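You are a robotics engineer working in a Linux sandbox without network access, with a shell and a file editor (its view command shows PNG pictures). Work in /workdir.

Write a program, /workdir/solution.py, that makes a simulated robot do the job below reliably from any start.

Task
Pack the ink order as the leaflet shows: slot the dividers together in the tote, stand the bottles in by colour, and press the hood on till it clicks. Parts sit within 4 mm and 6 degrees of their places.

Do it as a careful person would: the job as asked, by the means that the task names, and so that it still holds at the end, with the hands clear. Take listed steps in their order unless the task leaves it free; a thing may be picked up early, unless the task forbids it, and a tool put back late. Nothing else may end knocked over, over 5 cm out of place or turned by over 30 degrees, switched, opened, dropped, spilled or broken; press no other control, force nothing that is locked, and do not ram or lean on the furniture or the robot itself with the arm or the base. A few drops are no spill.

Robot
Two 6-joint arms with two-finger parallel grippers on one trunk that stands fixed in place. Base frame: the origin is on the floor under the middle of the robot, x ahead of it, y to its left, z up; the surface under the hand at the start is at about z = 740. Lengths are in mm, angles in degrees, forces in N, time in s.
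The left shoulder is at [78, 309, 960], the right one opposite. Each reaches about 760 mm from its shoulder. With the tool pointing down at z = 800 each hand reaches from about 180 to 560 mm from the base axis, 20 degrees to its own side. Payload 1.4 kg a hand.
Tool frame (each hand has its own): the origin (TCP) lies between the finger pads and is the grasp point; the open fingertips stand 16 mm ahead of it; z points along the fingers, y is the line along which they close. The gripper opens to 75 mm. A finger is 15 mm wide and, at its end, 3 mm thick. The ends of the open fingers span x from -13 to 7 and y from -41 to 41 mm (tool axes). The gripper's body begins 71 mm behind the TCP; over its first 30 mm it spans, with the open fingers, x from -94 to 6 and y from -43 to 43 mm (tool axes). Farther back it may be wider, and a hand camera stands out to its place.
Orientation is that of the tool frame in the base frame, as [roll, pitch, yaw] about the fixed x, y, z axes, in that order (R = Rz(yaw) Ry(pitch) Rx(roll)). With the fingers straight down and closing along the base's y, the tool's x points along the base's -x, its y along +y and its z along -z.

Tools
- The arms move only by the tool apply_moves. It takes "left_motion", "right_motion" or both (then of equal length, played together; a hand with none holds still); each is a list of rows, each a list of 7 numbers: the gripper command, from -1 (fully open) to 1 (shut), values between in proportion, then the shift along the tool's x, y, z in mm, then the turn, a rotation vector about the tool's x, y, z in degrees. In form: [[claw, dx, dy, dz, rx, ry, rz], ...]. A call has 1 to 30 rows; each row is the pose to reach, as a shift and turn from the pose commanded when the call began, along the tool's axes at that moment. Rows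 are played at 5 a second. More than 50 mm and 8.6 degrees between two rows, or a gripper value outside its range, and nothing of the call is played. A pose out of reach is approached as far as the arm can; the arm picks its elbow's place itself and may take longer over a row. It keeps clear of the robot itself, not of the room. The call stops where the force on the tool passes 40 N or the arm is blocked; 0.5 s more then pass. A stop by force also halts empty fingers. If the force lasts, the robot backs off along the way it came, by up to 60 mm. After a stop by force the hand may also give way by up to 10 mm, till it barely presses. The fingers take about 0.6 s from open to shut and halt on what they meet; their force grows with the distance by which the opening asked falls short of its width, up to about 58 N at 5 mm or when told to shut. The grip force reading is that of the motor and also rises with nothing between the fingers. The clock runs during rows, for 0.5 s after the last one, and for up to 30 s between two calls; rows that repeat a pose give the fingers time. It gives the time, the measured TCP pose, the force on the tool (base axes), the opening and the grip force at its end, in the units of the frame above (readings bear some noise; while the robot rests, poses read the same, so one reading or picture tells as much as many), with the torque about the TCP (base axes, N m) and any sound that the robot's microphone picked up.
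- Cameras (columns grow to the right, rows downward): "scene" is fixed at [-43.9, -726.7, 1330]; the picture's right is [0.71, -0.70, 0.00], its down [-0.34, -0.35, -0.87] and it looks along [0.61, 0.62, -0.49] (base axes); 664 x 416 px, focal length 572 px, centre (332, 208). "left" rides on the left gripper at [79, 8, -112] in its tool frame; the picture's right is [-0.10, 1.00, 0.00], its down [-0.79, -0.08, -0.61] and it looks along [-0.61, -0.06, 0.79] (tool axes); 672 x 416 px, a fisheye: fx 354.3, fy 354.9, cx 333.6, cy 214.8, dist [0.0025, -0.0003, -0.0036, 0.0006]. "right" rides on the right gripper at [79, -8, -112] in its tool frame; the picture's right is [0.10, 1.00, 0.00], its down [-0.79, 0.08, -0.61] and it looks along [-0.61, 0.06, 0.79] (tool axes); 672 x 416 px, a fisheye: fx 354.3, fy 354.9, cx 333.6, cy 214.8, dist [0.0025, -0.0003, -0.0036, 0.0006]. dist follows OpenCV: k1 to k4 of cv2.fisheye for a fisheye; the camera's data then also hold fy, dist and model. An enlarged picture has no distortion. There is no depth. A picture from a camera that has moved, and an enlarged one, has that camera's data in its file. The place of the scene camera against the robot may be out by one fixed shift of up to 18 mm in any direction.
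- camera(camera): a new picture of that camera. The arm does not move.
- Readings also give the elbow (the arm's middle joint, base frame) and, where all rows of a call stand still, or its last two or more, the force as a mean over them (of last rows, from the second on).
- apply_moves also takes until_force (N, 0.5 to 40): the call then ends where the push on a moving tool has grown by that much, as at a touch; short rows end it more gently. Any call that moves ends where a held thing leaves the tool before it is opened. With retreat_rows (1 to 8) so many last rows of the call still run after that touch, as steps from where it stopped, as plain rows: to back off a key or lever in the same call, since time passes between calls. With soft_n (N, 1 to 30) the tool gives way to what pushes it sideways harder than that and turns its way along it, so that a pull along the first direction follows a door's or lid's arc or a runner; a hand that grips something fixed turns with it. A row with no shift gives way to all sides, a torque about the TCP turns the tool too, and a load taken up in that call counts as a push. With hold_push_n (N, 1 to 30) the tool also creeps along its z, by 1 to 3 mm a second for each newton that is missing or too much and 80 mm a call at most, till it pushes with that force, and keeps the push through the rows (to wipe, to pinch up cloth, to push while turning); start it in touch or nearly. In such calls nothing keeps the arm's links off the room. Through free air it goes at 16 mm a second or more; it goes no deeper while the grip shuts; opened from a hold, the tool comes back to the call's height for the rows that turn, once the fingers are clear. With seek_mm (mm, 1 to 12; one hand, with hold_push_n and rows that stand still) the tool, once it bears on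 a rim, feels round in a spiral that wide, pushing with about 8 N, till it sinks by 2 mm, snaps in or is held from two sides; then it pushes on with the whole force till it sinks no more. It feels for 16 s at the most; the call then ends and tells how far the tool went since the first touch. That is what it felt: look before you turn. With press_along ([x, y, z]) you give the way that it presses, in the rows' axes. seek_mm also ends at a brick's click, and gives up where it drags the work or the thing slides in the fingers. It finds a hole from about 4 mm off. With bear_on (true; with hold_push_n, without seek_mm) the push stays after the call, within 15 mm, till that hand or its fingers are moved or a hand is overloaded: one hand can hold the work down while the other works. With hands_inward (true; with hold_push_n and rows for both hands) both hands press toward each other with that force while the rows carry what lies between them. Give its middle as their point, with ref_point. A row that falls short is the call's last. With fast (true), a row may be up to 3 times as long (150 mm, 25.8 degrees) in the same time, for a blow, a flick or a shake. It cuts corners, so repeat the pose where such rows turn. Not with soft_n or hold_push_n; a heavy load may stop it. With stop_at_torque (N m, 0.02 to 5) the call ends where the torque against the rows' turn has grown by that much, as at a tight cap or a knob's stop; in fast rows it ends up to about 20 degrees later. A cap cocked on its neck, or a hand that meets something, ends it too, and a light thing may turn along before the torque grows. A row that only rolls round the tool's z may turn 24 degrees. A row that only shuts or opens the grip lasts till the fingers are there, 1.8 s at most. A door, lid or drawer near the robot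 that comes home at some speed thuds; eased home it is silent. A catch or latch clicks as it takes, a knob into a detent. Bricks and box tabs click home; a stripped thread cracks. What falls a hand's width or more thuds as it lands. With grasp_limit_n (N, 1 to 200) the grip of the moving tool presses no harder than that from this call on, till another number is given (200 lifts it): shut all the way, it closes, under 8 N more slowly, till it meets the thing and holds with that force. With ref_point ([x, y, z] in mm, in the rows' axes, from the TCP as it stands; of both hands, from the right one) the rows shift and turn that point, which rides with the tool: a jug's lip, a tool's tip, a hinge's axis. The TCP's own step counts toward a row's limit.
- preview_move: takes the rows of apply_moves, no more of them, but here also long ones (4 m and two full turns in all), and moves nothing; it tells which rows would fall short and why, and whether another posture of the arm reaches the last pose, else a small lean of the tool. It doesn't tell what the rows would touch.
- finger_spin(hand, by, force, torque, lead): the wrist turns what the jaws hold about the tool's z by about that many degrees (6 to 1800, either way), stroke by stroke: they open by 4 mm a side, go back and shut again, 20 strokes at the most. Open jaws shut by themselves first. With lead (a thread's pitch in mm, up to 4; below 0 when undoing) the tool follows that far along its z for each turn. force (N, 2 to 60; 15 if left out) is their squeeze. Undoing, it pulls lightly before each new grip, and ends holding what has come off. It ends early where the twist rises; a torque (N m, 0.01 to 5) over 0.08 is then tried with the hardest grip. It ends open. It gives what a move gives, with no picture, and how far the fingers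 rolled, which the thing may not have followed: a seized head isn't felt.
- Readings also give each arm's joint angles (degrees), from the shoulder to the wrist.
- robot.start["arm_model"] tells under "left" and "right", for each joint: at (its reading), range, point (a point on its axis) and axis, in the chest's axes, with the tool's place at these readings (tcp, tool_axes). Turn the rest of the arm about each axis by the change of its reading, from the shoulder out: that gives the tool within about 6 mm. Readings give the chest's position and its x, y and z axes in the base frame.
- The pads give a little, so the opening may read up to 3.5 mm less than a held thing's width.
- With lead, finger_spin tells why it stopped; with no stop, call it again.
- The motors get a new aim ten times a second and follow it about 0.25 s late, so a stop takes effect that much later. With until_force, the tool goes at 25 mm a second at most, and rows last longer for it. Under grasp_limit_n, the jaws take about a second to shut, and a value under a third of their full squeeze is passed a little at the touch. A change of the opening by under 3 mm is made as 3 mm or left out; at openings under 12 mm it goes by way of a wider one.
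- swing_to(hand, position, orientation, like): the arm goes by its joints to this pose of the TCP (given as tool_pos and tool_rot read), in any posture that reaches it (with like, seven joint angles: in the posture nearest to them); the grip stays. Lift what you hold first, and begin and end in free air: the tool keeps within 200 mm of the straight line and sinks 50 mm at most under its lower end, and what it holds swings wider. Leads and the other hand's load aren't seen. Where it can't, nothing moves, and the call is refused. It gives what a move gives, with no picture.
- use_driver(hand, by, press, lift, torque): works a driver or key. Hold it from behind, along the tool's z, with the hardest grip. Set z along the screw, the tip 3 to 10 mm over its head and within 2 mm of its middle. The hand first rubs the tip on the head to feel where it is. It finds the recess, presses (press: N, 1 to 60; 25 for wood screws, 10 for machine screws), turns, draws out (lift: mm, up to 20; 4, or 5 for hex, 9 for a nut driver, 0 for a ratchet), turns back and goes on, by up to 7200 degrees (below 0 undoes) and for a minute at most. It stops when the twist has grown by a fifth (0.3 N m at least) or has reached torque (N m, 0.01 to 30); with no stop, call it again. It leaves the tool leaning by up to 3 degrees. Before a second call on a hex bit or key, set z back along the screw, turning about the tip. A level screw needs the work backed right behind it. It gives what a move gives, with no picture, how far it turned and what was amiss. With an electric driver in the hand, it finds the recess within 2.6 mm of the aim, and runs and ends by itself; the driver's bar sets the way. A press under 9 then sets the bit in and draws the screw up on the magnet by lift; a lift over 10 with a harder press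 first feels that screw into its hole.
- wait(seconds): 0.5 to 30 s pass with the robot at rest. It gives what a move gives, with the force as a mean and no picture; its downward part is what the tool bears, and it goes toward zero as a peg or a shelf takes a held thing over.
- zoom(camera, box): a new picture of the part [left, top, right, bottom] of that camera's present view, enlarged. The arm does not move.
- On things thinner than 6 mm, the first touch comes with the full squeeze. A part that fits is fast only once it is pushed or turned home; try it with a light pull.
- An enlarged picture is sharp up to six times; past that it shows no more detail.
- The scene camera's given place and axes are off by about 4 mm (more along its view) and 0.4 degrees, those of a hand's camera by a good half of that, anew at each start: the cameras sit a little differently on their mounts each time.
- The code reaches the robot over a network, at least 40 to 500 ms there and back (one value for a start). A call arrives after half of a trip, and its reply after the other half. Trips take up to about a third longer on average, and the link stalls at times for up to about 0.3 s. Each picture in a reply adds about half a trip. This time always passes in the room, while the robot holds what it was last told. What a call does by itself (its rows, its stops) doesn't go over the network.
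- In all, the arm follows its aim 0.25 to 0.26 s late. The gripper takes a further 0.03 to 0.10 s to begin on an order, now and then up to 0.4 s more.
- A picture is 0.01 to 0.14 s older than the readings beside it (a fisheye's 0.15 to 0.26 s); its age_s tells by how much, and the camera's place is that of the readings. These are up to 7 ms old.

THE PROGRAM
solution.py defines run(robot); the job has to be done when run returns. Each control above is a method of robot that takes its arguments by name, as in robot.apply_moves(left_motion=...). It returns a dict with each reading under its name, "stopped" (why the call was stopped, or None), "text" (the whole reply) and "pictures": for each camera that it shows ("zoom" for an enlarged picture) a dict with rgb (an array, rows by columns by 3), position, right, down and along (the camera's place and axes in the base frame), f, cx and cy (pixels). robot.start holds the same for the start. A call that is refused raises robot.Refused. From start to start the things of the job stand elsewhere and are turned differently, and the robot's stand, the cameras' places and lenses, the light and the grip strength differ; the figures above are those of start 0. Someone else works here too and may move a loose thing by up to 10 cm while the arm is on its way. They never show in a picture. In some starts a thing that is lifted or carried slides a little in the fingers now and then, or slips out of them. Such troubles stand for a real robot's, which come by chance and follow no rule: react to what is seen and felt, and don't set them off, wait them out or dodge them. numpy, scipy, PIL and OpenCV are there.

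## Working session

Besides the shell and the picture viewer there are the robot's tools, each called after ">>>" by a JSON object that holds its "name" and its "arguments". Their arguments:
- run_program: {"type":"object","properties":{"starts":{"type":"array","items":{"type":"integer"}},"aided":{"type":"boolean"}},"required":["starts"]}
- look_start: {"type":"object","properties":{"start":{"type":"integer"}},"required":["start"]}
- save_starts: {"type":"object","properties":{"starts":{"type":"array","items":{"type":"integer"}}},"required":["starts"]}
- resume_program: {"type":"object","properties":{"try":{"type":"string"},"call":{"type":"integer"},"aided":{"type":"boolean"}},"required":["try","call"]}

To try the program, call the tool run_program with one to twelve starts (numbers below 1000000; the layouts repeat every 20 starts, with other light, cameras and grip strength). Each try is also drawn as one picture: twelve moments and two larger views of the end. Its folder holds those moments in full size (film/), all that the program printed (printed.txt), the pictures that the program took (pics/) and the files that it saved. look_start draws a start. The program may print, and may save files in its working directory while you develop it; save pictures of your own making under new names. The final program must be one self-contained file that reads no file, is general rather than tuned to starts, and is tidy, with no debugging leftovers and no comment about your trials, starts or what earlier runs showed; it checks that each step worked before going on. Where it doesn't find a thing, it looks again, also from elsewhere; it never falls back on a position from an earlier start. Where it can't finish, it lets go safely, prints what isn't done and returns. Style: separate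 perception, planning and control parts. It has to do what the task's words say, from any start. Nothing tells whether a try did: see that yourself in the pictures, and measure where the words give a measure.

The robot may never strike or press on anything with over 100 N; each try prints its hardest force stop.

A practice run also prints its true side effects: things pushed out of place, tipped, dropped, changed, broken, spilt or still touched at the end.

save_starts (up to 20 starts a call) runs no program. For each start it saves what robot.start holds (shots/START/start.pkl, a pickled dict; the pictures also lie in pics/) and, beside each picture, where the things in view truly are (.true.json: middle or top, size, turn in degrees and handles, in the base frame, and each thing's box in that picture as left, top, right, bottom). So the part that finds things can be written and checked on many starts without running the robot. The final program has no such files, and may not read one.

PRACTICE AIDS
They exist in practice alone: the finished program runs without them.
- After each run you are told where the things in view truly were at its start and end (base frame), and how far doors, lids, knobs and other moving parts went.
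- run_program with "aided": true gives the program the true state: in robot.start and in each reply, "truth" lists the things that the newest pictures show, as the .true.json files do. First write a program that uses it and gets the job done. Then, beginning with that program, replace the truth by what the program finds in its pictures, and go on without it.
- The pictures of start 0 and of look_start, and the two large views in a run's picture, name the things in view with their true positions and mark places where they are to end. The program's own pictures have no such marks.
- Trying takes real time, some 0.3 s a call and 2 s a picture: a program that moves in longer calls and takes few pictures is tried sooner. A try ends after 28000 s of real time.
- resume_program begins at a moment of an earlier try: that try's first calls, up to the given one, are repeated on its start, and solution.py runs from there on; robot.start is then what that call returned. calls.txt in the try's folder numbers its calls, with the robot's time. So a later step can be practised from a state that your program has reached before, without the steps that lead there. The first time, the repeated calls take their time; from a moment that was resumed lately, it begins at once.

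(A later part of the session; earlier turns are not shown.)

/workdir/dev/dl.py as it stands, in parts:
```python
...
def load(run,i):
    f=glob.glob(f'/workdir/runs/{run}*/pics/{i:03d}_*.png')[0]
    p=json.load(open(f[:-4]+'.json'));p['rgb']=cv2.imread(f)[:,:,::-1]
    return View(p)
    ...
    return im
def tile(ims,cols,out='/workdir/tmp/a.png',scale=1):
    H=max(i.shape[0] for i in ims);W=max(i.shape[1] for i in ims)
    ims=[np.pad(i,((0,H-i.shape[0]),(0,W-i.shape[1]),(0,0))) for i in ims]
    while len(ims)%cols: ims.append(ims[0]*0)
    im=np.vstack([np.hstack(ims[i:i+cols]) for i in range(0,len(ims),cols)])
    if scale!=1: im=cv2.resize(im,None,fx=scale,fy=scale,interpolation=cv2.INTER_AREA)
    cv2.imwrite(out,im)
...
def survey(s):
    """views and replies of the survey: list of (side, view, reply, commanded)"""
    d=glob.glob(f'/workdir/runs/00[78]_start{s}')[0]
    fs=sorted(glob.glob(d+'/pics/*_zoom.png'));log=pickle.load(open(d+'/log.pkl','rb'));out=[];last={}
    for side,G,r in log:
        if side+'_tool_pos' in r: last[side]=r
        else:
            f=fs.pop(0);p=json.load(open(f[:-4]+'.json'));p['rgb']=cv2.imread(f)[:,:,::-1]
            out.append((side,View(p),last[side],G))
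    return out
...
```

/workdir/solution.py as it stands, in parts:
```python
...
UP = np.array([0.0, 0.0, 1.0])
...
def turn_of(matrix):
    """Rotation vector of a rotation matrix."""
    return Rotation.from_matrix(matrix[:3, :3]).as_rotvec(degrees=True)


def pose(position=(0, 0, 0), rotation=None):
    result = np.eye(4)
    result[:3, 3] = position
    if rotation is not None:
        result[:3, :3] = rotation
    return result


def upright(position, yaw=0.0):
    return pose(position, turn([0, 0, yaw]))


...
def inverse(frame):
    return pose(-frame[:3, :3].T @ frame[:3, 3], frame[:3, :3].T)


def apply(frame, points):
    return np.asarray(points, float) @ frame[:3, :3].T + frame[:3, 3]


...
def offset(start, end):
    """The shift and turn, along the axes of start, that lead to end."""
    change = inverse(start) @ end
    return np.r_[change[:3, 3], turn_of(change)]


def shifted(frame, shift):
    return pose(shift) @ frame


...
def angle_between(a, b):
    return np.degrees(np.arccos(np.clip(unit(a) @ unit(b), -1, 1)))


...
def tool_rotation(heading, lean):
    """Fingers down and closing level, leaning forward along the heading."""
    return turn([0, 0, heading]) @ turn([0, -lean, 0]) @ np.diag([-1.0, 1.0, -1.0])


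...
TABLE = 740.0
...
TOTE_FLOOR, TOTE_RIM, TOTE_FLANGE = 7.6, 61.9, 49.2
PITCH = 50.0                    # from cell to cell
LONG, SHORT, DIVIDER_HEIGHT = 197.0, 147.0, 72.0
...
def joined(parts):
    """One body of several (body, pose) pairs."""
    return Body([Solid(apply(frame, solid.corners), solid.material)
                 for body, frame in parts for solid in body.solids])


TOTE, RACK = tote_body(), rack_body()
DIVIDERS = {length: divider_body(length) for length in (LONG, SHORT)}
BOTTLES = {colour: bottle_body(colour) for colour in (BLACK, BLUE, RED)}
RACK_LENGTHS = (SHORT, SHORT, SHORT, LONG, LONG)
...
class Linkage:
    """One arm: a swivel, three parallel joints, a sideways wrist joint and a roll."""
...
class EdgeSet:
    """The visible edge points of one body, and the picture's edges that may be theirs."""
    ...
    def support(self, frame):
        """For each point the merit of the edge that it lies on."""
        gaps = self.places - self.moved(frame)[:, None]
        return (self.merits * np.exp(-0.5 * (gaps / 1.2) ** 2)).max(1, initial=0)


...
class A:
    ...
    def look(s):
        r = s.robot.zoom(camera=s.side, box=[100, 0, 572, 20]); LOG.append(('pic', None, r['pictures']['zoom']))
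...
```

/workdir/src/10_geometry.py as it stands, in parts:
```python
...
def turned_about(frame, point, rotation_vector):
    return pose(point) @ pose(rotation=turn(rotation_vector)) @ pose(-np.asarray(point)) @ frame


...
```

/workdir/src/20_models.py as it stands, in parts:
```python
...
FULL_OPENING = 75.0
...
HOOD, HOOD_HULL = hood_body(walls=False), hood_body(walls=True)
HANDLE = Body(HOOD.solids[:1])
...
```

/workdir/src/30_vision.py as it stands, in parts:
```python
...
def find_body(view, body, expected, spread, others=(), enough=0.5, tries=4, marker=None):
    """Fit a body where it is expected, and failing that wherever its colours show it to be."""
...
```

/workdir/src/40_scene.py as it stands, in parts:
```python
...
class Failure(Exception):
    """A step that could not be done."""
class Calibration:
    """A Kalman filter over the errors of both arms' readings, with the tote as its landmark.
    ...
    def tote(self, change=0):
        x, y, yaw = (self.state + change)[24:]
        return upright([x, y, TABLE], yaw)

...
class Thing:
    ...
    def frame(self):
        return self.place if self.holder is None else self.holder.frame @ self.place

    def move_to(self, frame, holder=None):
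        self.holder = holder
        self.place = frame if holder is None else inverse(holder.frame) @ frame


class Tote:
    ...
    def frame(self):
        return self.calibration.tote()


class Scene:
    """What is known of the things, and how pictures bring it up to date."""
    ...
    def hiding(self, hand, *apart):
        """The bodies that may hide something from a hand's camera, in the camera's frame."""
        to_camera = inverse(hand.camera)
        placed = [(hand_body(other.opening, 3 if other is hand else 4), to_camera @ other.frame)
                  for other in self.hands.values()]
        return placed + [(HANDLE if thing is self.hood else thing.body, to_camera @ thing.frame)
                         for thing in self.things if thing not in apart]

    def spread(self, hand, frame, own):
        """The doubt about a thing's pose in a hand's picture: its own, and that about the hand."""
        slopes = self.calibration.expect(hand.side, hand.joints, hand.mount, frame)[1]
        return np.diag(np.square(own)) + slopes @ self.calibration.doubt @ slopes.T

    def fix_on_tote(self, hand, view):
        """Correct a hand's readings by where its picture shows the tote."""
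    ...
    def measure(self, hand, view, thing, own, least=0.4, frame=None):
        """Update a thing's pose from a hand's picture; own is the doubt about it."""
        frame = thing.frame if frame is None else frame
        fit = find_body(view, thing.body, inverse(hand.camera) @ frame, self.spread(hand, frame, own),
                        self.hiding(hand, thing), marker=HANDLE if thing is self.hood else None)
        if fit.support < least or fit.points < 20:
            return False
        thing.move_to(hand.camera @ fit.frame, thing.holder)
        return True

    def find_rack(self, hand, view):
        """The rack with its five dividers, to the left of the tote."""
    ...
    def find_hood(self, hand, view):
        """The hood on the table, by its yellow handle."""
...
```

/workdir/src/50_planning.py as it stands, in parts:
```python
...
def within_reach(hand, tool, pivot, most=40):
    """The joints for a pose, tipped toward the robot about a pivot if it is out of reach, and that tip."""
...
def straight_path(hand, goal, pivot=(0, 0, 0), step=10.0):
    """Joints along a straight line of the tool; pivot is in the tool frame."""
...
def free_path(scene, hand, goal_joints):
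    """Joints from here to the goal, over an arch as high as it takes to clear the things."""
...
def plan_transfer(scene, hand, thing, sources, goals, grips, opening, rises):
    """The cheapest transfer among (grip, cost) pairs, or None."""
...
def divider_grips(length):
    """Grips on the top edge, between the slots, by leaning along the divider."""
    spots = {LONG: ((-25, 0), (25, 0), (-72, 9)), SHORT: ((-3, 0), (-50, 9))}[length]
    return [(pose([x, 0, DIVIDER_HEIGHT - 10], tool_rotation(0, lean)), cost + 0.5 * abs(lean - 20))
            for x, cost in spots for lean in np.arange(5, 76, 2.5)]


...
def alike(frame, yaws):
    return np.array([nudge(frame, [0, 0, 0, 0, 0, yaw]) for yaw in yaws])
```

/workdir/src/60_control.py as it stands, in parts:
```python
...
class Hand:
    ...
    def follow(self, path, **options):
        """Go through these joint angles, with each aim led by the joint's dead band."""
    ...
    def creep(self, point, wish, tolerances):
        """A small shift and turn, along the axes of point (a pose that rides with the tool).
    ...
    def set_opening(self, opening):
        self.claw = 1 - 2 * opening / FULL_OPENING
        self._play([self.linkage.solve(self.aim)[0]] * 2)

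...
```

```bash
cd /workdir && python - <<'E'
import re
p='src/40_scene.py';s=open(p).read()
s=s.replace('''        fit = find_body(view, thing.body, inverse(hand.camera) @ frame, self.spread(hand, frame, own),
                        self.hiding(hand, thing), marker=HANDLE if thing is self.hood else None)
''','''        parts = [part for part in self.things if part.holder is thing]
        body = joined([(thing.body, np.eye(4))] + [(p.body, p.place) for p in parts]) if parts else thing.body
        fit = find_body(view, body, inverse(hand.camera) @ frame, self.spread(hand, frame, own),
                        self.hiding(hand, thing, *parts), marker=HANDLE if thing is self.hood else None)
''')
open(p,'w').write(s)
p='src/50_planning.py';s=open(p).read()
s=s.replace('''{LONG: ((-25, 0), (25, 0), (-72, 9)), SHORT''','''{LONG: ((-25, 0), (-12, 3), (0, 8), (12, 3), (25, 0), (-70, 9)), SHORT''')
open(p,'w').write(s)
E
cat > src/70_job.py <<'E'


# =============================================================================
# The job.
# =============================================================================

# Places to look from: position beside the tote's foot, heading, lean.
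TOTE_VIEWS = {"left": ([-65, 115, 240], -20, 20), "right": ([-65, -115, 240], 25, 20)}
WATCH_LONG = ([-160, -130, 200], 35, 45)
WATCH_SHORT = ([-70, -225, 235], 60, 50)
PARKED = {"left": ([380, 330, 990], 0, 10), "right": ([380, -330, 990], 0, 10)}
DIVIDER_OPENING = 18.0


class Job:
    def __init__(self, robot):
        calibration = Calibration({side: Linkage(robot.start, side) for side in PARKED})
        self.left, self.right = (Hand(robot, side, calibration) for side in PARKED)
        self.scene = Scene(calibration, {"left": self.left, "right": self.right})
        self.tote = self.scene.tote

    # ---- moving about ----

    def travel(self, hand, tool, pivot=(0, 0, 0)):
        joints, _ = within_reach(hand, tool, apply(tool, pivot))
        if joints is None:
            raise Failure(f"the {hand.side} hand cannot reach there")
        if hand.follow(free_path(self.scene, hand, joints)):
            raise Failure(f"the {hand.side} hand met something on its way")

    def stand(self, hand, position, heading, lean):
        self.travel(hand, pose(position, tool_rotation(heading, lean)))

    def stand_by_tote(self, hand, beside, heading, lean):
        self.stand(hand, self.tote.frame[:3, 3] + beside, heading, lean)

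    def rise(self, hand, height, pivot=(0, 0, 0)):
        hand.follow(straight_path(hand, shifted(hand.frame, height * UP), pivot))

    def steer(self, hand, locate, goal, tolerances, rounds):
        """Creep until what locate() measures is at the goal; both give poses.  Tells whether it is."""
        for attempt in range(rounds + 1):
            point = locate()
            wish = offset(point, goal())
            if np.all(np.abs(wish) <= tolerances):
                return True
            if attempt == rounds or not hand.creep(point, wish, tolerances):
                return False

    # ---- finding things ----

    def survey(self):
        scene = self.scene
        self.stand(self.right, [470, -130, 980], 25, 20)
        scene.fix_on_tote(self.right, self.right.look())
        self.stand_by_tote(self.right, *WATCH_LONG)
        scene.fix_on_tote(self.right, self.right.look())
        self.stand_by_tote(self.left, *TOTE_VIEWS["left"])
        scene.fix_on_tote(self.left, self.left.look())
        self.stand_by_tote(self.left, [-55, 260, 240], 0, 20)
        if not scene.find_rack(self.left, self.left.look()):
            raise Failure("the rack was not found")
        self.stand(self.left, [480, 450, 980], 15, 20)
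        if not scene.find_hood(self.left, self.left.look()):
            raise Failure("the hood was not found")

    def watch(self, watcher, thing, own=(3, 3, 3, 1.5, 1.5, 1.5)):
        """Measure a thing against the tote, both in one picture."""
        points = np.vstack([apply(t.frame, t.body.corners) for t in (self.tote, thing)])
        view = watcher.look(points)
        if not (self.scene.fix_on_tote(watcher, view) and self.scene.measure(watcher, view, thing, own)):
            raise Failure(f"the {thing.name} could not be seen at the tote")
        return thing.frame

    # ---- dividers ----

    def take_divider(self, divider, plan):
        hand, scene = plan.hand, self.scene
        divider.move_to(plan.source, scene.rack)

        def locate():
            view = hand.look()
            if not scene.measure(hand, view, scene.rack, [2, 2, 1, 0.3, 0.3, 1]):
                raise Failure("the rack was not found")
            return hand.frame

        def above(height):
            return lambda: shifted(divider.frame @ plan.grip, height * UP)

        hand.claw = 1 - 2 * DIVIDER_OPENING / FULL_OPENING
        self.travel(hand, above(55)())
        self.steer(hand, locate, above(34), [4, 2, 4, 2, 2, 2], 3)
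        self.steer(hand, locate, above(0), [2.5, 1.5, 2.5, 1.2, 1.5, 1.2], 3)
        hand.set_opening(0)
        divider.move_to(divider.frame, hand)
        hand.load = divider
        self.rise(hand, 35)

    def set_long(self, divider, plan, watcher):
        hand = plan.hand
        seat = inverse(self.tote.frame) @ plan.goal
        corner = np.array([-LONG / 2, 0, 0])

        def tipped(height, tip, gap):
            """The rear lower corner at a height over the rim and a gap from the wall."""
            local = shifted(turned_about(np.eye(4), corner, [0, -tip, 0]),
                            [gap - 1, 0, TOTE_RIM - TOTE_FLOOR + height])
            return lambda: self.tote.frame @ seat @ local

        def locate():
            return self.watch(watcher, divider)

        self.travel(hand, tipped(22, 5, 3)() @ inverse(divider.place))
        self.scene.fix_on_tote(hand, hand.look())
        self.steer(hand, locate, tipped(7, 5, 3.5), [1.2, 1.5, 3, 1.5, 1, 0.7], 5)
        self.steer(hand, locate, tipped(-10, 5, 3), [1.5, 1.5, 3, 1.5, 1, 0.7], 2)
        self.steer(hand, locate, tipped(-11, 4, -0.5), [1.5, 1.5, 3, 1.5, 1, 0.7], 1)
        self.steer(hand, locate, tipped(-14, 0, -0.5), [1.5, 1.5, 3, 1.5, 1, 0.7], 1)
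        for height in (-30, -45, -59):
            self.steer(hand, locate, tipped(height, 0, 1), [1.5, 1.5, 2, 1.5, 1, 0.7], 1)
        self.release(hand, DIVIDER_OPENING)
        self.rise(hand, 45)
        locate()

    def set_short(self, divider, plan, watcher):
        hand = plan.hand
        seat = inverse(self.tote.frame) @ plan.goal

        def above(height):
            return lambda: shifted(self.tote.frame @ seat, height * UP)

        def locate():
            return self.watch(watcher, divider)

        self.travel(hand, above(DIVIDER_HEIGHT + 22)() @ inverse(divider.place))
        self.scene.fix_on_tote(hand, hand.look())
        self.steer(hand, locate, above(DIVIDER_HEIGHT + 7), [1.2, 1.5, 3, 1.5, 1, 1], 5)
        for height in (60, 45, 30, 15, -4):
            self.steer(hand, locate, above(height), [1.5, 1.5, 2, 1.5, 1, 1], 1)
        self.release(hand, DIVIDER_OPENING)
        self.rise(hand, 45)
        locate()

    def release(self, hand, opening):
        hand.load.move_to(hand.load.frame, self.tote)
        hand.load = None
        hand.set_opening(opening)

    def pack_divider(self, index, seat):
        divider, length = self.scene.dividers[index], RACK_LENGTHS[index]
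        plan = plan_transfer(self.scene, self.left, divider, alike(divider.frame, (0, 180)),
                             alike(self.tote.frame @ seat, (0, 180)), divider_grips(length),
                             DIVIDER_OPENING, (30, 58 if length == LONG else 82))
        if plan is None:
            raise Failure(f"no way was found to put the {divider.name} in")
        self.take_divider(divider, plan)
        (self.set_long if length == LONG else self.set_short)(divider, plan, self.right)

    def do(self):
        self.survey()
        self.pack_divider(3, upright([25, 0, TOTE_FLOOR], -90))
        self.pack_divider(4, upright([-25, 0, TOTE_FLOOR], -90))
        self.stand_by_tote(self.right, *WATCH_SHORT)
        for index in range(3):
            self.pack_divider(index, upright([0, PITCH * (index - 1), TOTE_FLOOR]))


def run(robot):
    try:
        Job(robot).do()
    except Failure as failure:
        print("Not finished:", failure)
E
cat > dev/trace.py <<'E'


# ---------------- development layer ----------------
import time as _time, traceback as _tb, pickle as _pk
np.set_printoptions(precision=1, suppress=True, linewidth=200)
_S = dict(view=None, n=0, pic=0, t=0, truth=None, calls=0)
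_LOG = open("log.txt", "w")
def _p(*a):
    print(*a, file=_LOG, flush=True)
def _f(v, d=1):
    return "[" + " ".join(f"{x:.{d}f}" for x in np.ravel(v)) + "]"
def _pz(T):
    return _f(np.r_[T[:3, 3], turn_of(T)])
def _overlay(view, placed, tag):
    im = view.rgb[:, :, ::-1]
    if _S.get("oview") is not view:
        _S["oview"], _S["oim"] = view, np.clip(255 * (im / np.percentile(im, 98)) ** 0.8, 0, 255).astype(np.uint8).copy()
        cv2.putText(_S["oim"], str(_S["pic"]), (3, 18), 0, .6, (0, 255, 255), 1, cv2.LINE_AA)
    im = _S["oim"]
    e = EdgeSet(view, placed, 0, 1.5, 4.0); sup = e.support(placed[0][1])
    for p, q in zip(e.pixels, sup):
        cv2.circle(im, tuple(int(round(x)) for x in p * 8), 9, (0, 255, 0) if q > .25 else (0, 0, 255), -1, cv2.LINE_AA, 3)
    cv2.imwrite(f"o{_S['pic']:03d}.jpg", im, [cv2.IMWRITE_JPEG_QUALITY, 88])
def _wrap(owner, name):
    def deco(fn):
        old = owner[name] if isinstance(owner, dict) else getattr(owner, name)
        new = lambda *a, **k: fn(old, *a, **k)
        if isinstance(owner, dict): owner[name] = new
        else: setattr(owner, name, new)
    return deco
_NAMES = {id(TOTE): "tote", id(HOOD): "hood", **{id(b): "div" for b in DIVIDERS.values()}, **{id(b): "bottle" for b in BOTTLES.values()}}
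@_wrap(globals(), "find_body")
def _(old, view, body, expected, spread, others=(), *a, **k):
    t = _time.process_time(); fit = old(view, body, expected, spread, others, *a, **k)
    _p(f"      fit {_NAMES.get(id(body), 'body')} s{fit.support:.2f} n{fit.points} d{_f(offset(expected, fit.frame))} {_time.process_time() - t:.1f}s")
    _overlay(view, [(body, fit.frame), *others], "")
    return fit
@_wrap(Hand, "look")
def _(old, self, *a, **k):
    view = old(self, *a, **k); _S["pic"] += 1; _S["calls"] += 1
    _p(f"    look {self.side} pic{_S['pic']} f{view.focal[0]:.0f}")
    return view
@_wrap(Hand, "_take")
def _(old, self, reply):
    old(self, reply); _S["t"] = reply.get("t", 0); _S["calls"] += 1
@_wrap(Hand, "_play")
def _(old, self, aims, **k):
    before = self.joints; stopped = old(self, aims, **k)
    snd = [l for l in self.reply["text"].split("\n") if "sound" in l.lower() or "heard" in l.lower() or "reach" in l.lower()]
    _p(f"    play {self.side} c{_S['calls']} t{_S['t']:.0f} n{len(aims)} dq{_f(self.joints - before, 2)} lag{_f(aims[-1] - self.joints, 2)} z{self.frame[2, 3] - TABLE:.1f} F{_f(self.force, 0)} w{self.opening:.1f}", stopped or "", *snd)
    return stopped
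@_wrap(Hand, "creep")
def _(old, self, point, wish, tolerances, *a, **k):
    rider = inverse(self.frame) @ point; r = old(self, point, wish, tolerances, *a, **k)
    _p(f"   creep wish{_f(wish)} got{_f(offset(point, self.frame @ rider))}", "" if r else "NONE")
    return r
@_wrap(Job, "steer")
def _(old, self, hand, locate, goal, *a, **k):
    last = []
    def loc():
        last[:] = [locate()]; return last[0]
    r = old(self, hand, loc, goal, *a, **k)
    _p(f"  steer {r} left{_f(offset(last[0], goal()))}")
    return r
@_wrap(globals(), "plan_transfer")
def _(old, scene, hand, thing, *a, **k):
    t = _time.process_time(); r = old(scene, hand, thing, *a, **k)
    _p(f" plan {thing.name} {hand.side}", r and f"g{r.grip[0, 3]:.0f} lean{angle_between(r.grip[:3, 2], -UP):.0f} cost{r.cost:.0f}", f"{_time.process_time() - t:.1f}s")
    return r
def _step(name):
    @_wrap(Job, name)
    def _(old, self, *a, **k):
        _p(f"== {name}", *[getattr(x, "name", x) for x in a if isinstance(x, (int, str, Thing))], f"call {_S['calls']} t {_S['t']:.0f}")
        r = old(self, *a, **k)
        for x in a:
            if isinstance(x, Thing): _p(f"== {name} done: {x.name} in tote frame", _pz(inverse(self.tote.frame) @ x.frame), "base", _f(x.frame[:3, 3]))
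        return r
for _n in ("survey", "take_divider", "set_long", "set_short"):
    _step(_n)
_run = run
def run(robot):
    try:
        _run(robot)
    except Exception:
        _p(_tb.format_exc()); print(_tb.format_exc()[-600:])
    print("calls", _S["calls"], "t", _S["t"], "cpu", round(_time.process_time()))
E
cat > mk.sh <<'E'
#!/bin/bash
# mk.sh [extra dev files]: build solution.py
cd /workdir && cat src/[0-9]*.py "$@" > solution.py && python -c "import ast;ast.parse(open('solution.py').read())" && wc -l solution.py
E
chmod +x mk.sh && ./mk.sh dev/trace.py
cat > dev/ov.py <<'E'
import sys,cv2,glob,numpy as np
# ov.py run cols scale idx... : montage of overlay pictures (prefix r for raw)
d=glob.glob(f'/workdir/runs/{sys.argv[1]}*')[0];cols=int(sys.argv[2]);s=float(sys.argv[3]);ims=[]
zs=sorted(glob.glob(d+'/pics/*_zoom.png'),key=lambda f:int(f.split('/')[-1].split('_')[0]))
for a in sys.argv[4:]:
    im=None if a[0]=='r' else cv2.imread(f'{d}/o{int(a):03d}.jpg')
    if im is None:
        i=int(a.lstrip('r'));im=cv2.imread(zs[i-1]).astype(np.float32);im=np.clip(255*(im/np.percentile(im,98))**.8,0,255).astype(np.uint8);cv2.putText(im,str(i),(3,18),0,.6,(0,255,255),1)
    ims.append(cv2.resize(im,(int(672*s),int(672*s)),interpolation=cv2.INTER_AREA))
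while len(ims)%cols: ims.append(ims[0]*0)
cv2.imwrite('/workdir/tmp/a.png',np.vstack([np.hstack(ims[i:i+cols]) for i in range(0,len(ims),cols)]))
E
```

```text
1407 solution.py
```

>>> {"name": "run_program", "arguments": {"starts": [2]}}

```text
start 2: the program ran to its end; ended at 215 s after 137 calls; force stops 0; side effects: none; picture: runs/011_start2/film.png
truly, at the start (base frame, mm): short divider middle [525.0, 161.0, 782.0], turned -2.0 degrees; short divider middle [526.0, 199.0, 782.0], turned -2.0 degrees; short divider middle [527.0, 237.0, 782.0], turned -2.0 degrees; long divider middle [528.0, 275.0, 782.0], turned -2.0 degrees; long divider middle [529.0, 313.0, 782.0], turned -2.0 degrees; red ink bottle middle [515.0, -264.0, 791.0], turned -90.0 degrees; blue ink bottle middle [335.0, -121.0, 791.0], turned -94.0 degrees; blue ink bottle middle [341.0, -345.0, 791.0], turned -48.0 degrees; red ink bottle middle [594.0, -191.0, 791.0], turned -17.0 degrees; black ink bottle middle [344.0, -187.0, 791.0], turned -13.0 degrees; black ink bottle middle [385.0, -263.0, 791.0], turned 24.0 degrees; black ink bottle middle [420.0, -379.0, 791.0], turned 40.0 degrees; black ink bottle middle [598.0, -260.0, 791.0], turned 83.0 degrees; red ink bottle middle [495.0, -414.0, 791.0], turned 110.0 degrees; blue ink bottle middle [691.0, -286.0, 791.0], turned 92.0 degrees; blue ink bottle middle [508.0, -200.0, 791.0], turned 111.0 degrees
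truly, at the end (base frame, mm): short divider middle [535.0, -149.0, 778.0], turned 8.0 degrees; short divider middle [527.0, 196.0, 782.0], turned -1.0 degrees; short divider middle [528.0, 234.0, 782.0], turned -1.0 degrees; long divider middle [560.0, -11.0, 784.0], turned -90.0 degrees; long divider middle [510.0, -11.0, 784.0], turned -90.0 degrees; red ink bottle middle [515.0, -264.0, 791.0], turned -90.0 degrees; blue ink bottle middle [335.0, -121.0, 791.0], turned -94.0 degrees; blue ink bottle middle [341.0, -345.0, 791.0], turned -48.0 degrees; red ink bottle middle [594.0, -191.0, 791.0], turned -17.0 degrees; black ink bottle middle [344.0, -187.0, 791.0], turned -13.0 degrees; black ink bottle middle [385.0, -263.0, 791.0], turned 24.0 degrees; black ink bottle middle [420.0, -379.0, 791.0], turned 40.0 degrees; black ink bottle middle [598.0, -260.0, 791.0], turned 83.0 degrees; red ink bottle middle [495.0, -414.0, 791.0], turned 110.0 degrees; blue ink bottle middle [691.0, -286.0, 791.0], turned 92.0 degrees; blue ink bottle middle [508.0, -200.0, 791.0], turned 111.0 degrees
Not finished: the short divider could not be seen at the tote
calls 139 t 214.5 cpu 22
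```

```bash
cd /workdir && cat runs/011_start2/log.txt | cut -c1-170 | head -130
```

```text
== survey call 2 t 0
    play right c3 t6 n27 dq[60.77 26.45 -28.06 -17.99 -1.80 36.03] lag[0.47 0.26 0.46 -0.73 -0.19 0.46] z240.5 F[-1 -1 -0] w75.0 
    look right pic1 f301
      fit tote s0.65 n1019 d[11.5 35.3 11.8 1.0 -2.8 -0.6] 0.5s
    play right c5 t12 n20 dq[3.95 -41.48 67.55 -53.67 -5.08 -4.20] lag[0.03 -0.35 0.35 -0.56 -0.71 -0.62] z201.4 F[2 0 1] w75.0 
    look right pic2 f301
      fit tote s0.69 n1262 d[-0.5 3.0 8.1 1.0 0.2 0.3] 0.5s
    play left c7 t19 n24 dq[52.53 25.19 -28.70 -15.92 0.90 31.85] lag[0.15 1.06 -1.03 -0.23 0.37 0.36] z239.3 F[-2 1 -1] w75.0 
    look left pic3 f301
      fit tote s0.62 n1151 d[-2.0 -10.6 0.5 0.1 1.2 -0.7] 0.5s
    play left c9 t23 n11 dq[-17.54 -4.40 6.10 -0.73 0.81 2.76] lag[-0.35 -1.05 0.38 0.09 0.03 0.37] z238.2 F[1 -0 0] w75.0 
    look left pic4 f301
      fit body s0.67 n1334 d[1.9 -0.5 -3.0 0.3 0.0 -1.4] 0.1s
    play left c11 t28 n15 dq[-26.61 5.57 -8.27 3.60 -4.21 -10.93] lag[-0.38 0.89 -1.27 0.42 -0.52 -0.58] z236.7 F[-2 -2 -1] w75.0 
    look left pic5 f301
      fit hood s0.55 n336 d[6.2 0.1 -1.2 0.8 -0.0 -6.7] 0.2s
 plan long divider left g-70 lean38 cost30 0.3s
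== take_divider long divider call 12 t 28
    play left c13 t34 n18 dq[22.88 -18.14 58.80 -58.52 2.78 5.36] lag[0.20 -0.89 0.65 -0.86 0.36 0.51] z119.9 F[1 -0 -0] w18.4 
    look left pic6 f301
      fit body s0.65 n1059 d[-2.4 -2.9 -1.0 0.2 -0.1 -0.1] 0.1s
    play left c15 t36 n6 dq[0.38 2.35 2.63 -4.60 0.34 0.32] lag[0.30 0.94 0.29 -0.75 0.38 0.46] z98.5 F[1 1 1] w18.4 
   creep wish[14.1 -2.8 16.1 -0.1 -0.4 0.1] got[15.8 -1.9 14.6 -0.1 0.4 -0.0] 
    look left pic7 f301
      fit body s0.63 n941 d[-0.5 -0.1 -0.6 0.0 0.2 -0.0] 0.1s
  steer True left[-1.5 -1.2 1.4 -0.1 -0.6 0.1]
    look left pic8 f301
      fit body s0.64 n940 d[0.0 0.0 0.0 0.0 0.0 -0.0] 0.1s
    play left c18 t41 n9 dq[0.47 5.55 2.25 -7.68 0.13 0.24] lag[0.04 0.70 0.47 -0.74 0.16 0.06] z64.5 F[0 0 0] w18.4 
   creep wish[18.8 -1.4 28.6 -0.1 -0.6 0.1] got[19.6 -3.4 27.3 0.1 0.1 0.1] 
    look left pic9 f301
      fit body s0.62 n742 d[-0.4 0.0 0.8 -0.1 -0.2 0.0] 0.1s
    play left c20 t43 n2 dq[-0.16 -0.01 0.25 -0.44 0.78 -0.11] lag[0.07 0.28 0.42 -0.99 0.46 -0.01] z63.9 F[1 -0 0] w18.4 
   creep wish[-0.9 2.2 0.4 -0.3 -0.8 -0.1] got[0.2 3.5 0.3 -0.9 -0.2 -0.0] 
    look left pic10 f301
      fit body s0.62 n750 d[0.1 1.2 0.1 0.0 0.0 0.2] 0.1s
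  steer True left[-1.3 -0.2 -0.1 0.5 -0.5 -0.2]
    play left c22 t45 n2 dq[0.02 -0.03 -0.07 0.16 0.10 -0.03] lag[0.02 0.28 0.40 -0.98 0.33 -0.05] z63.9 F[1 0 0] w2.1 
    play left c23 t47 n5 dq[0.14 -5.53 -2.95 8.78 0.13 0.20] lag[-0.03 -0.95 -0.27 0.01 0.15 0.16] z98.9 F[0 1 -1] w2.1 
== take_divider done: long divider in tote frame [-11.1 285.2 37.2 0.5 0.3 -1.1] base [525.8 276.6 777.2]
== set_long long divider call 23 t 47
    play left c24 t54 n29 dq[13.36 45.66 -89.58 64.85 -41.64 -68.92] lag[0.18 1.81 -2.34 1.34 -0.72 -0.48] z147.3 F[-1 -1 -1] w2.1 
    look left pic11 f301
      fit tote s0.65 n894 d[2.5 0.6 -0.2 -0.8 -0.4 0.0] 0.1s
    look right pic12 f707
      fit tote s0.69 n1356 d[0.1 -0.9 0.0 -0.1 0.0 -0.1] 0.1s
      fit div s0.80 n178 d[0.5 -1.4 -0.1 0.3 -0.1 0.3] 0.0s
    play left c27 t57 n3 dq[-0.06 2.42 -1.73 -0.07 -0.05 -0.84] lag[0.20 0.95 -0.52 -1.03 0.29 -0.02] z134.2 F[-3 1 0] w2.1 
   creep wish[-0.8 4.5 -13.6 0.1 -1.0 -0.4] got[-0.6 3.0 -13.5 -0.1 0.1 -0.6] 
    look right pic13 f735
      fit tote s0.67 n1268 d[-0.0 -0.1 0.1 0.0 -0.0 -0.0] 0.1s
      fit div s0.84 n161 d[-0.4 -0.3 -1.3 0.4 0.2 -0.0] 0.0s
    play left c29 t59 n2 dq[0.03 0.37 -0.98 -0.28 0.07 0.50] lag[0.08 0.17 0.68 -1.12 0.02 0.75] z135.9 F[-2 1 -1] w2.1 
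   creep wish[0.1 1.8 1.2 -0.2 -1.3 0.2] got[1.6 4.4 1.8 0.6 -0.2 0.3] 
    look right pic14 f736
      fit tote s0.67 n1273 d[0.0 -0.1 -0.0 -0.0 0.0 -0.0] 0.1s
      fit div s0.84 n158 d[0.0 -0.2 0.2 -0.1 -0.1 -0.1] 0.0s
    play left c31 t61 n3 dq[-0.97 0.24 0.31 1.03 -1.28 -0.48] lag[-0.16 0.33 0.59 -0.62 -0.61 -0.10] z132.9 F[-2 0 -1] w2.1 
   creep wish[-1.6 -2.4 -0.8 -0.7 -1.1 -0.0] got[-6.3 -3.6 -1.5 -1.5 -0.7 0.4] 
    look right pic15 f735
      fit tote s0.67 n1267 d[-0.1 -0.0 0.0 -0.0 -0.0 -0.0] 0.1s
      fit div s0.82 n175 d[1.6 -1.0 0.0 -0.0 0.0 -0.1] 0.0s
    play left c33 t63 n3 dq[0.02 0.49 -1.48 -0.06 -0.61 -0.21] lag[-0.05 0.54 0.32 -0.78 -0.60 -0.16] z136.8 F[-2 0 -0] w2.1 
   creep wish[3.2 2.1 0.6 0.9 -0.4 -0.3] got[4.3 4.3 4.7 0.9 -0.9 -0.4] 
    look right pic16 f730
      fit tote s0.67 n1306 d[0.1 0.0 -0.1 -0.0 0.0 -0.0] 0.1s
      fit div s0.81 n178 d[-0.3 0.1 -0.3 -0.1 -0.0 -0.0] 0.0s
    play left c35 t65 n2 dq[0.08 -0.06 0.65 -0.53 -0.02 0.02] lag[-0.05 0.97 -0.11 0.24 -0.38 0.05] z134.5 F[0 0 0] w2.1 
   creep wish[-0.8 -2.4 -3.8 0.0 0.5 0.1] got[0.5 -0.6 -2.4 -0.1 -0.0 -0.1] 
    look right pic17 f735
      fit tote s0.67 n1287 d[-0.0 -0.1 0.1 -0.0 -0.0 -0.0] 0.1s
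      fit div s0.83 n175 d[-0.8 0.8 0.2 0.0 0.0 0.1] 0.0s
  steer False left[-0.4 -2.6 -1.6 0.1 0.5 0.0]
    look right pic18 f735
      fit tote s0.67 n1290 d[0.0 0.0 -0.0 0.0 0.0 -0.0] 0.1s
      fit div s0.83 n175 d[0.0 -0.1 -0.0 -0.0 -0.0 -0.0] 0.0s
    play left c38 t69 n4 dq[0.07 1.43 1.52 -1.68 0.02 -0.26] lag[-0.05 0.46 0.58 -0.75 -0.31 -0.18] z114.6 F[-3 0 0] w2.1 
   creep wish[-2.6 -2.5 -18.5 0.1 0.5 0.0] got[-2.1 -2.6 -20.2 -1.1 0.4 -0.2] 
    look right pic19 f748
      fit tote s0.67 n1246 d[0.3 -0.1 0.2 0.0 -0.0 -0.2] 0.1s
      fit div s0.84 n168 d[-0.7 0.1 -0.2 0.3 -0.0 0.2] 0.0s
  steer True left[0.3 0.0 1.9 0.9 0.1 0.0]
    look right pic20 f749
      fit tote s0.67 n1246 d[-0.0 0.0 -0.0 -0.0 -0.0 -0.0] 0.1s
      fit div s0.84 n168 d[-0.1 0.1 -0.1 0.0 0.0 0.1] 0.0s
    play left c41 t72 n2 dq[0.12 -0.25 1.28 -0.62 0.52 -0.22] lag[-0.09 0.30 -1.02 1.20 0.43 -0.35] z110.2 F[5 -2 0] w2.1 
   creep wish[-3.2 -0.1 -0.4 0.9 1.1 -0.0] got[-1.9 -1.8 -5.1 -0.1 0.6 -0.1] 
    look right pic21 f747
      fit tote s0.65 n1243 d[-0.7 0.2 0.2 -0.1 -0.0 0.2] 0.1s
      fit div s0.83 n181 d[-0.6 1.1 -0.9 -0.0 0.1 -0.1] 0.0s
  steer False left[-0.8 0.6 5.5 1.0 0.4 0.2]
    look right pic22 f747
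      fit tote s0.66 n1243 d[0.0 -0.0 -0.0 -0.0 0.0 0.0] 0.1s
      fit div s0.82 n178 d[-0.0 0.0 -0.0 -0.0 0.0 -0.0] 0.0s
    play left c44 t75 n6 dq[1.99 -0.45 -1.11 0.72 4.69 1.27] lag[0.30 -0.69 -0.24 0.41 0.46 0.42] z114.0 F[6 -1 -0] w2.1 
   creep wish[-1.4 0.8 -4.3 1.0 4.4 0.2] got[1.9 -0.2 -1.6 1.4 4.1 0.1] 
    look right pic23 f745
      fit tote s0.63 n1222 d[-0.3 -0.3 -0.4 0.1 -0.0 -0.0] 0.1s
      fit div s0.82 n160 d[-0.7 0.5 -0.4 -0.2 -0.0 0.0] 0.0s
  steer False left[-2.3 0.4 -2.5 -0.2 0.3 0.1]
    look right pic24 f745
      fit tote s0.62 n1227 d[-0.0 -0.0 -0.0 0.0 -0.0 -0.0] 0.1s
      fit div s0.82 n160 d[-0.1 0.1 -0.0 -0.1 -0.0 0.0] 0.0s
    play left c47 t79 n6 dq[0.03 -0.17 5.25 -5.01 0.19 -0.02] lag[0.15 -0.08 -0.41 0.60 0.49 0.22] z92.1 F[3 -0 -0] w2.1 
   creep wish[-0.8 0.3 -18.5 -0.1 0.3 0.1] got[-0.8 -0.4 -22.1 -0.0 0.2 0.0] 
    look right pic25 f745
      fit tote s0.64 n1167 d[0.2 -0.0 0.0 0.0 -0.0 -0.1] 0.1s
      fit div s0.82 n144 d[0.7 -0.1 0.7 0.0 -0.1 0.0] 0.0s
  steer False left[-0.7 0.8 2.9 -0.2 0.3 0.1]
    look right pic26 f745
      fit tote s0.64 n1161 d[0.0 0.0 0.0 -0.0 -0.0 -0.0] 0.1s
      fit div s0.82 n143 d[0.0 -0.0 0.0 -0.0 -0.0 0.0] 0.0s
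    play left c50 t82 n4 dq[-0.02 -0.36 3.12 -2.87 0.26 0.05] lag[0.13 0.71 -0.93 0.73 0.49 0.05] z81.3 F[2 -1 0] w2.1 
   creep wish[-0.8 0.8 -12.1 -0.2 0.3 0.1] got[-1.4 -0.3 -11.0 0.2 0.2 0.1] 
    look right pic27 f746
      fit tote s0.63 n1156 d[-0.3 -0.1 0.0 -0.0 0.0 0.1] 0.1s
      fit div s0.79 n136 d[-0.1 0.9 0.1 -0.2 0.1 0.1] 0.0s
  steer True left[0.7 0.1 -1.2 -0.1 -0.0 -0.1]
    look right pic28 f743
      fit tote s0.63 n1155 d[0.0 0.0 0.0 0.0 0.0 0.0] 0.1s
      fit div s0.79 n136 d[-0.0 0.0 -0.0 -0.0 0.0 0.0] 0.0s
    play left c53 t86 n5 dq[0.03 0.40 1.22 -1.75 0.05 0.11] lag[0.06 0.75 1.31 -1.29 0.24 -0.09] z72.6 F[0 -1 0] w2.1 
   creep wish[0.7 0.1 -15.1 -0.1 -0.0 -0.1] got[0.4 0.6 -8.7 0.1 -0.0 0.1] 
    look right pic29 f746
      fit tote s0.63 n1236 d[0.0 -0.0 -0.1 -0.0 0.1 0.0] 0.1s
      fit div s0.79 n139 d[-0.2 -0.0 0.7 0.1 -0.0 -0.1] 0.0s
  steer False left[0.6 -0.5 -7.1 -0.3 -0.0 -0.1]
    play left c55 t88 n2 dq[0.02 0.02 0.19 -0.22 0.01 0.03] lag[0.04 0.74 1.10 -1.04 0.24 -0.12] z71.6 F[0 0 -0] w18.1 
    play left c56 t90 n6 dq[-0.10 0.25 -9.50 10.21 -0.02 -0.07] lag[0.09 -0.08 0.01 -0.10 0.16 0.01] z110.5 F[-2 1 -1] w18.1 
    look right pic30 f746
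```

View /workdir/runs/011_start2/film.png

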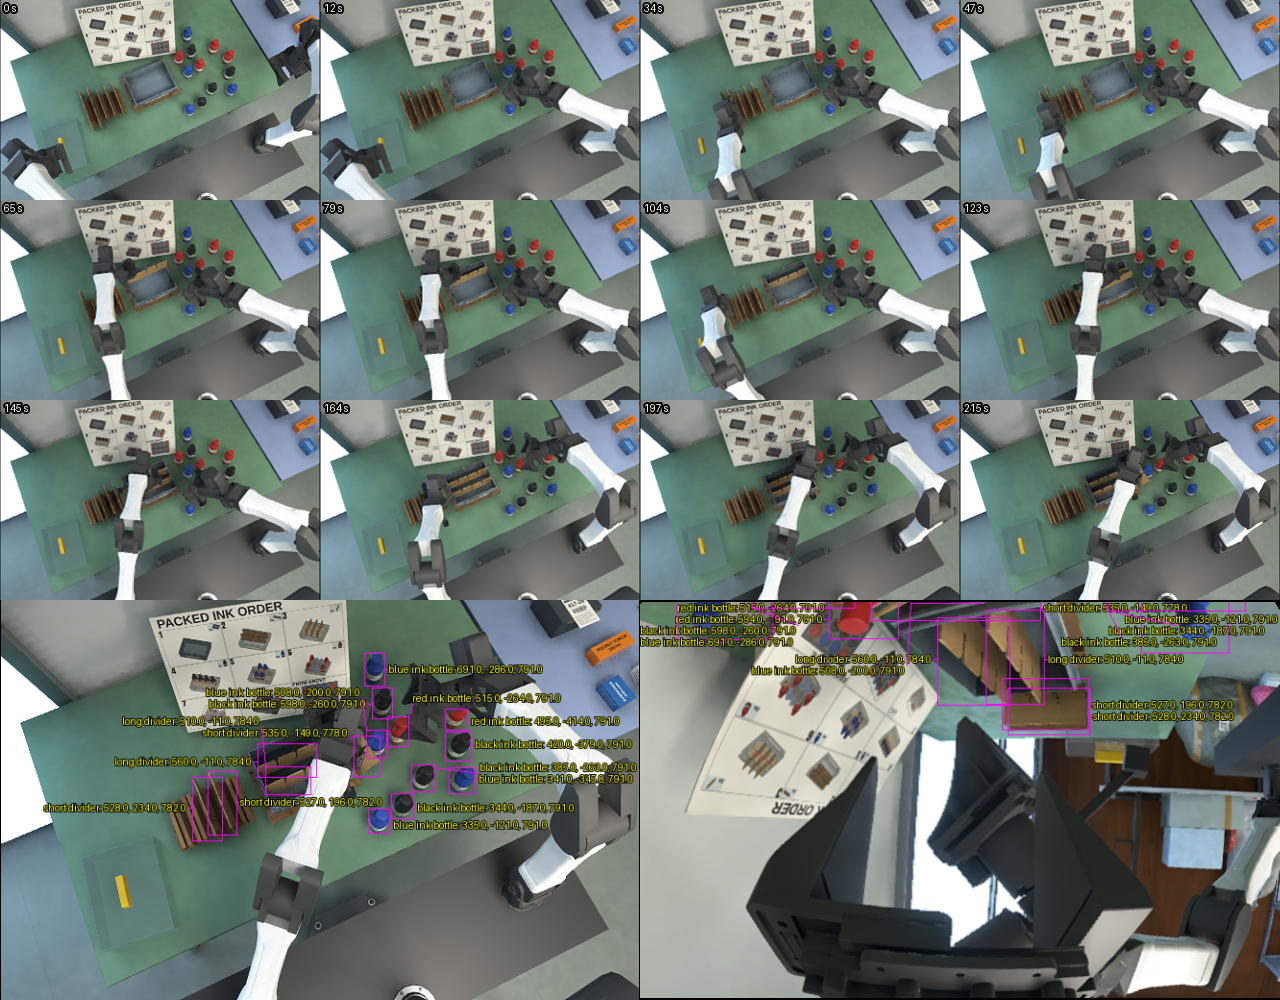

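```bash
cd /workdir && awk '/plan short/{f=1} f' runs/011_start2/log.txt | cut -c1-150 | head -75; grep "done" runs/011_start2/log.txt; python dev/ov.py 011_start2 2 0.9 19 29 58 62
```

```text
 plan short divider left g-3 lean38 cost39 0.1s
== take_divider short divider call 99 t 154
    play left c100 t161 n29 dq[-10.90 -38.20 74.02 -61.53 27.59 72.23] lag[-0.17 -0.92 0.24 -0.29 0.64 0.40] z117.8 F[2 0 -0] w18.1 
    look left pic54 f301
      fit body s0.57 n1016 d[1.9 1.2 0.4 -0.1 -0.3 1.4] 0.1s
    play left c102 t164 n5 dq[0.03 2.48 0.81 -3.11 1.43 0.99] lag[-0.10 0.84 0.02 -0.19 0.30 0.33] z99.3 F[-0 -0 0] w18.1 
   creep wish[7.4 1.2 17.3 -0.9 -0.5 -1.1] got[8.5 2.2 16.6 -1.4 -0.2 -0.9] 
    look left pic55 f301
      fit body s0.54 n945 d[0.1 -0.6 -0.4 0.0 0.2 -0.1] 0.1s
  steer True left[-1.1 -1.5 1.1 0.5 -0.0 -0.1]
    look left pic56 f301
      fit body s0.54 n947 d[0.0 0.1 0.0 -0.0 -0.0 -0.0] 0.1s
    play left c105 t167 n7 dq[0.02 4.15 1.34 -5.14 -0.41 0.07] lag[-0.07 0.82 0.59 -0.83 -0.47 -0.00] z67.3 F[1 -0 0] w18.1 
   creep wish[19.3 -2.0 28.2 0.5 -0.1 -0.0] got[18.2 -2.3 26.0 0.3 0.4 0.0] 
    look left pic57 f301
      fit body s0.60 n717 d[-0.9 -0.3 0.3 -0.0 -0.1 -0.0] 0.1s
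  steer True left[1.5 -0.0 1.2 0.2 -0.6 -0.1]
    play left c107 t169 n2 dq[-0.01 -0.01 0.04 -0.09 0.09 -0.01] lag[-0.02 0.82 0.47 -0.60 -0.47 0.06] z67.1 F[0 -1 2] w2.1 
    play left c108 t171 n5 dq[-0.16 -4.08 -2.56 6.72 -0.47 -0.03] lag[0.08 -0.83 -0.56 0.41 0.07 0.22] z102.0 F[-0 0 -2] w2.1 
== take_divider done: short divider in tote frame [-10.5 169.9 38.0 0.1 0.6 -0.1] base [525.3 161.3 778.0]
== set_short short divider call 108 t 171
    play left c109 t177 n22 dq[22.28 30.12 -69.54 44.19 12.40 19.75] lag[0.17 3.03 -4.35 2.36 0.30 0.25] z168.0 F[-2 1 -1] w2.1 
    look left pic58 f301
      fit tote s0.52 n634 d[0.8 -2.0 1.9 -0.1 0.1 0.4] 0.1s
    look right pic59 f745
      fit tote s0.51 n864 d[1.4 -4.7 -4.6 -0.4 -0.5 -0.2] 0.5s
      fit div s0.68 n143 d[-0.6 -2.3 0.5 0.7 0.1 0.3] 0.0s
    play left c112 t180 n4 dq[-0.05 3.15 -2.43 0.59 0.25 0.00] lag[0.08 2.43 -3.60 1.50 0.52 0.04] z147.8 F[-0 0 0] w2.1 
   creep wish[2.8 0.3 -15.7 -0.3 0.7 0.0] got[1.0 0.8 -18.0 1.0 0.8 0.2] 
    look right pic60 f769
      fit tote s0.52 n827 d[0.0 -0.2 0.1 -0.1 -0.1 -0.0] 0.1s
      fit div s0.62 n145 d[-0.0 0.3 -1.4 0.3 -0.3 -0.6] 0.0s
    play left c114 t182 n2 dq[-0.04 0.12 -1.17 0.64 0.15 0.53] lag[0.04 1.94 -3.23 1.19 0.57 0.30] z152.6 F[-2 1 -0] w2.1 
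   creep wish[1.9 -0.8 3.7 -1.7 0.1 0.4] got[1.7 -0.8 4.8 -0.5 -0.4 0.6] 
    look right pic61 f757
      fit tote s0.53 n816 d[-0.2 -0.3 0.0 -0.1 0.0 -0.0] 0.1s
      fit div s0.68 n145 d[0.2 0.8 -0.2 0.3 -0.2 -0.2] 0.0s
    play left c116 t184 n2 dq[0.04 0.35 -0.75 -0.07 0.09 0.64] lag[-0.06 1.47 -2.34 1.08 0.28 0.25] z153.6 F[-0 0 0] w2.1 
   creep wish[-0.0 -0.9 -0.9 -1.5 0.7 0.1] got[2.0 -2.7 1.1 -0.6 -0.4 0.5] 
    look right pic62 f752
      fit tote s0.53 n815 d[-0.0 -0.0 0.1 -0.0 0.0 -0.0] 0.1s
      fit div s0.70 n154 d[-0.1 0.2 -0.1 0.1 0.1 0.1] 0.0s
    play left c118 t187 n3 dq[-0.81 -0.25 1.65 -0.32 -1.19 -0.62] lag[-0.36 1.35 -3.84 2.08 -0.52 -0.25] z146.2 F[1 -1 0] w2.1 
   creep wish[-2.0 1.7 -1.9 -1.0 1.0 -0.5] got[-1.4 6.9 -7.6 0.3 1.5 -0.3] 
    look right pic63 f771
      fit tote s0.53 n823 d[-0.1 -0.3 0.1 -0.1 0.0 -0.0] 0.1s
      fit div s0.67 n144 d[-1.1 -1.2 -0.8 -0.0 -0.1 -0.2] 0.0s
    play left c120 t189 n2 dq[-0.07 -1.34 -0.32 0.36 -0.92 0.83] lag[-0.15 1.28 -3.93 1.54 -0.16 0.43] z160.3 F[1 -1 -1] w2.1 
   creep wish[0.4 -4.0 6.5 -1.2 -0.4 -0.0] got[0.3 -4.9 14.4 -2.0 -0.5 0.3] 
    look right pic64 f742
      fit tote s0.53 n829 d[0.1 0.7 -0.2 0.1 -0.1 0.1] 0.1s
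      fit div s0.70 n151 d[-0.3 -0.9 0.9 -0.2 0.1 0.0] 0.0s
  steer False left[0.3 2.1 -8.7 0.9 -0.1 -0.3]
    look right pic65 f738
      fit tote s0.52 n831 d[0.0 0.3 -0.1 0.1 -0.0 0.0] 0.1s
      fit div s0.69 n151 d[0.2 0.2 -0.0 -0.2 0.0 -0.1] 0.0s
    play left c123 t193 n7 dq[0.00 0.75 2.72 -4.58 0.44 -0.54] lag[-0.13 1.01 0.02 0.30 0.48 -0.38] z144.1 F[-1 -1 3] w2.1 
   creep wish[0.1 2.3 -27.7 1.1 -0.1 -0.3] got[8.3 -3.8 -16.2 -0.1 -1.1 -0.2] 
    look right pic66 f777
      fit tote s0.52 n818 d[0.1 -0.2 0.2 0.0 0.0 -0.0] 0.1s
      fit div s0.72 n152 d[0.2 0.1 0.2 0.2 0.0 0.1] 0.0s
  steer False left[-8.6 6.0 -11.5 1.1 1.0 -0.1]
    look right pic67 f774
      fit tote s0.52 n820 d[-0.1 -0.2 0.2 0.0 0.0 -0.0] 0.1s
      fit div s0.70 n151 d[0.1 0.1 -0.1 0.0 -0.0 0.0] 0.0s
    play left c126 t197 n7 dq[0.03 -2.21 4.73 -3.12 -0.24 -0.13] lag[-0.15 2.82 0.26 0.98 -0.33 -0.02] z143.0 F[-2 0 4] w2.1 
   creep wish[-8.9 6.1 -26.4 1.0 1.0 -0.2] got[-0.9 -0.7 -1.0 -0.5 -0.3 -0.3] 
    look right pic68 f779
      fit tote s0.53 n820 d[0.1 0.0 -0.1 0.0 -0.0 0.0] 0.1s
      fit div s0.73 n151 d[1.1 0.4 1.2 -0.1 -0.1 0.0] 0.0s
  steer False left[-9.3 6.6 -26.5 1.6 1.4 0.1]
    look right pic69 f774
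      fit tote s0.53 n820 d[-0.1 -0.1 -0.0 -0.0 0.0 -0.0] 0.1s
      fit div s0.72 n151 d[0.1 0.1 -0.0 -0.0 -0.0 0.0] 0.0s
    play left c129 t201 n10 dq[0.12 -1.82 4.67 -3.94 0.37 0.17] lag[-0.24 5.09 3.89 -0.59 -0.90 0.57] z140.0 F[-2 1 14] w2.1 
== take_divider done: long divider in tote frame [-11.1 285.2 37.2 0.5 0.3 -1.1] base [525.8 276.6 777.2]
== set_long done: long divider in tote frame [25.0 -0.1 7.9 -0.3 0.2 -90.0] base [560.4 -8.6 747.9]
== take_divider done: long divider in tote frame [-11.6 321.2 36.7 0.4 0.7 -1.1] base [524.6 312.8 776.7]
== set_long done: long divider in tote frame [-25.7 0.3 8.1 0.0 -0.2 -90.1] base [509.7 -8.3 748.1]
== take_divider done: short divider in tote frame [-10.5 169.9 38.0 0.1 0.6 -0.1] base [525.3 161.3 778.0]
```

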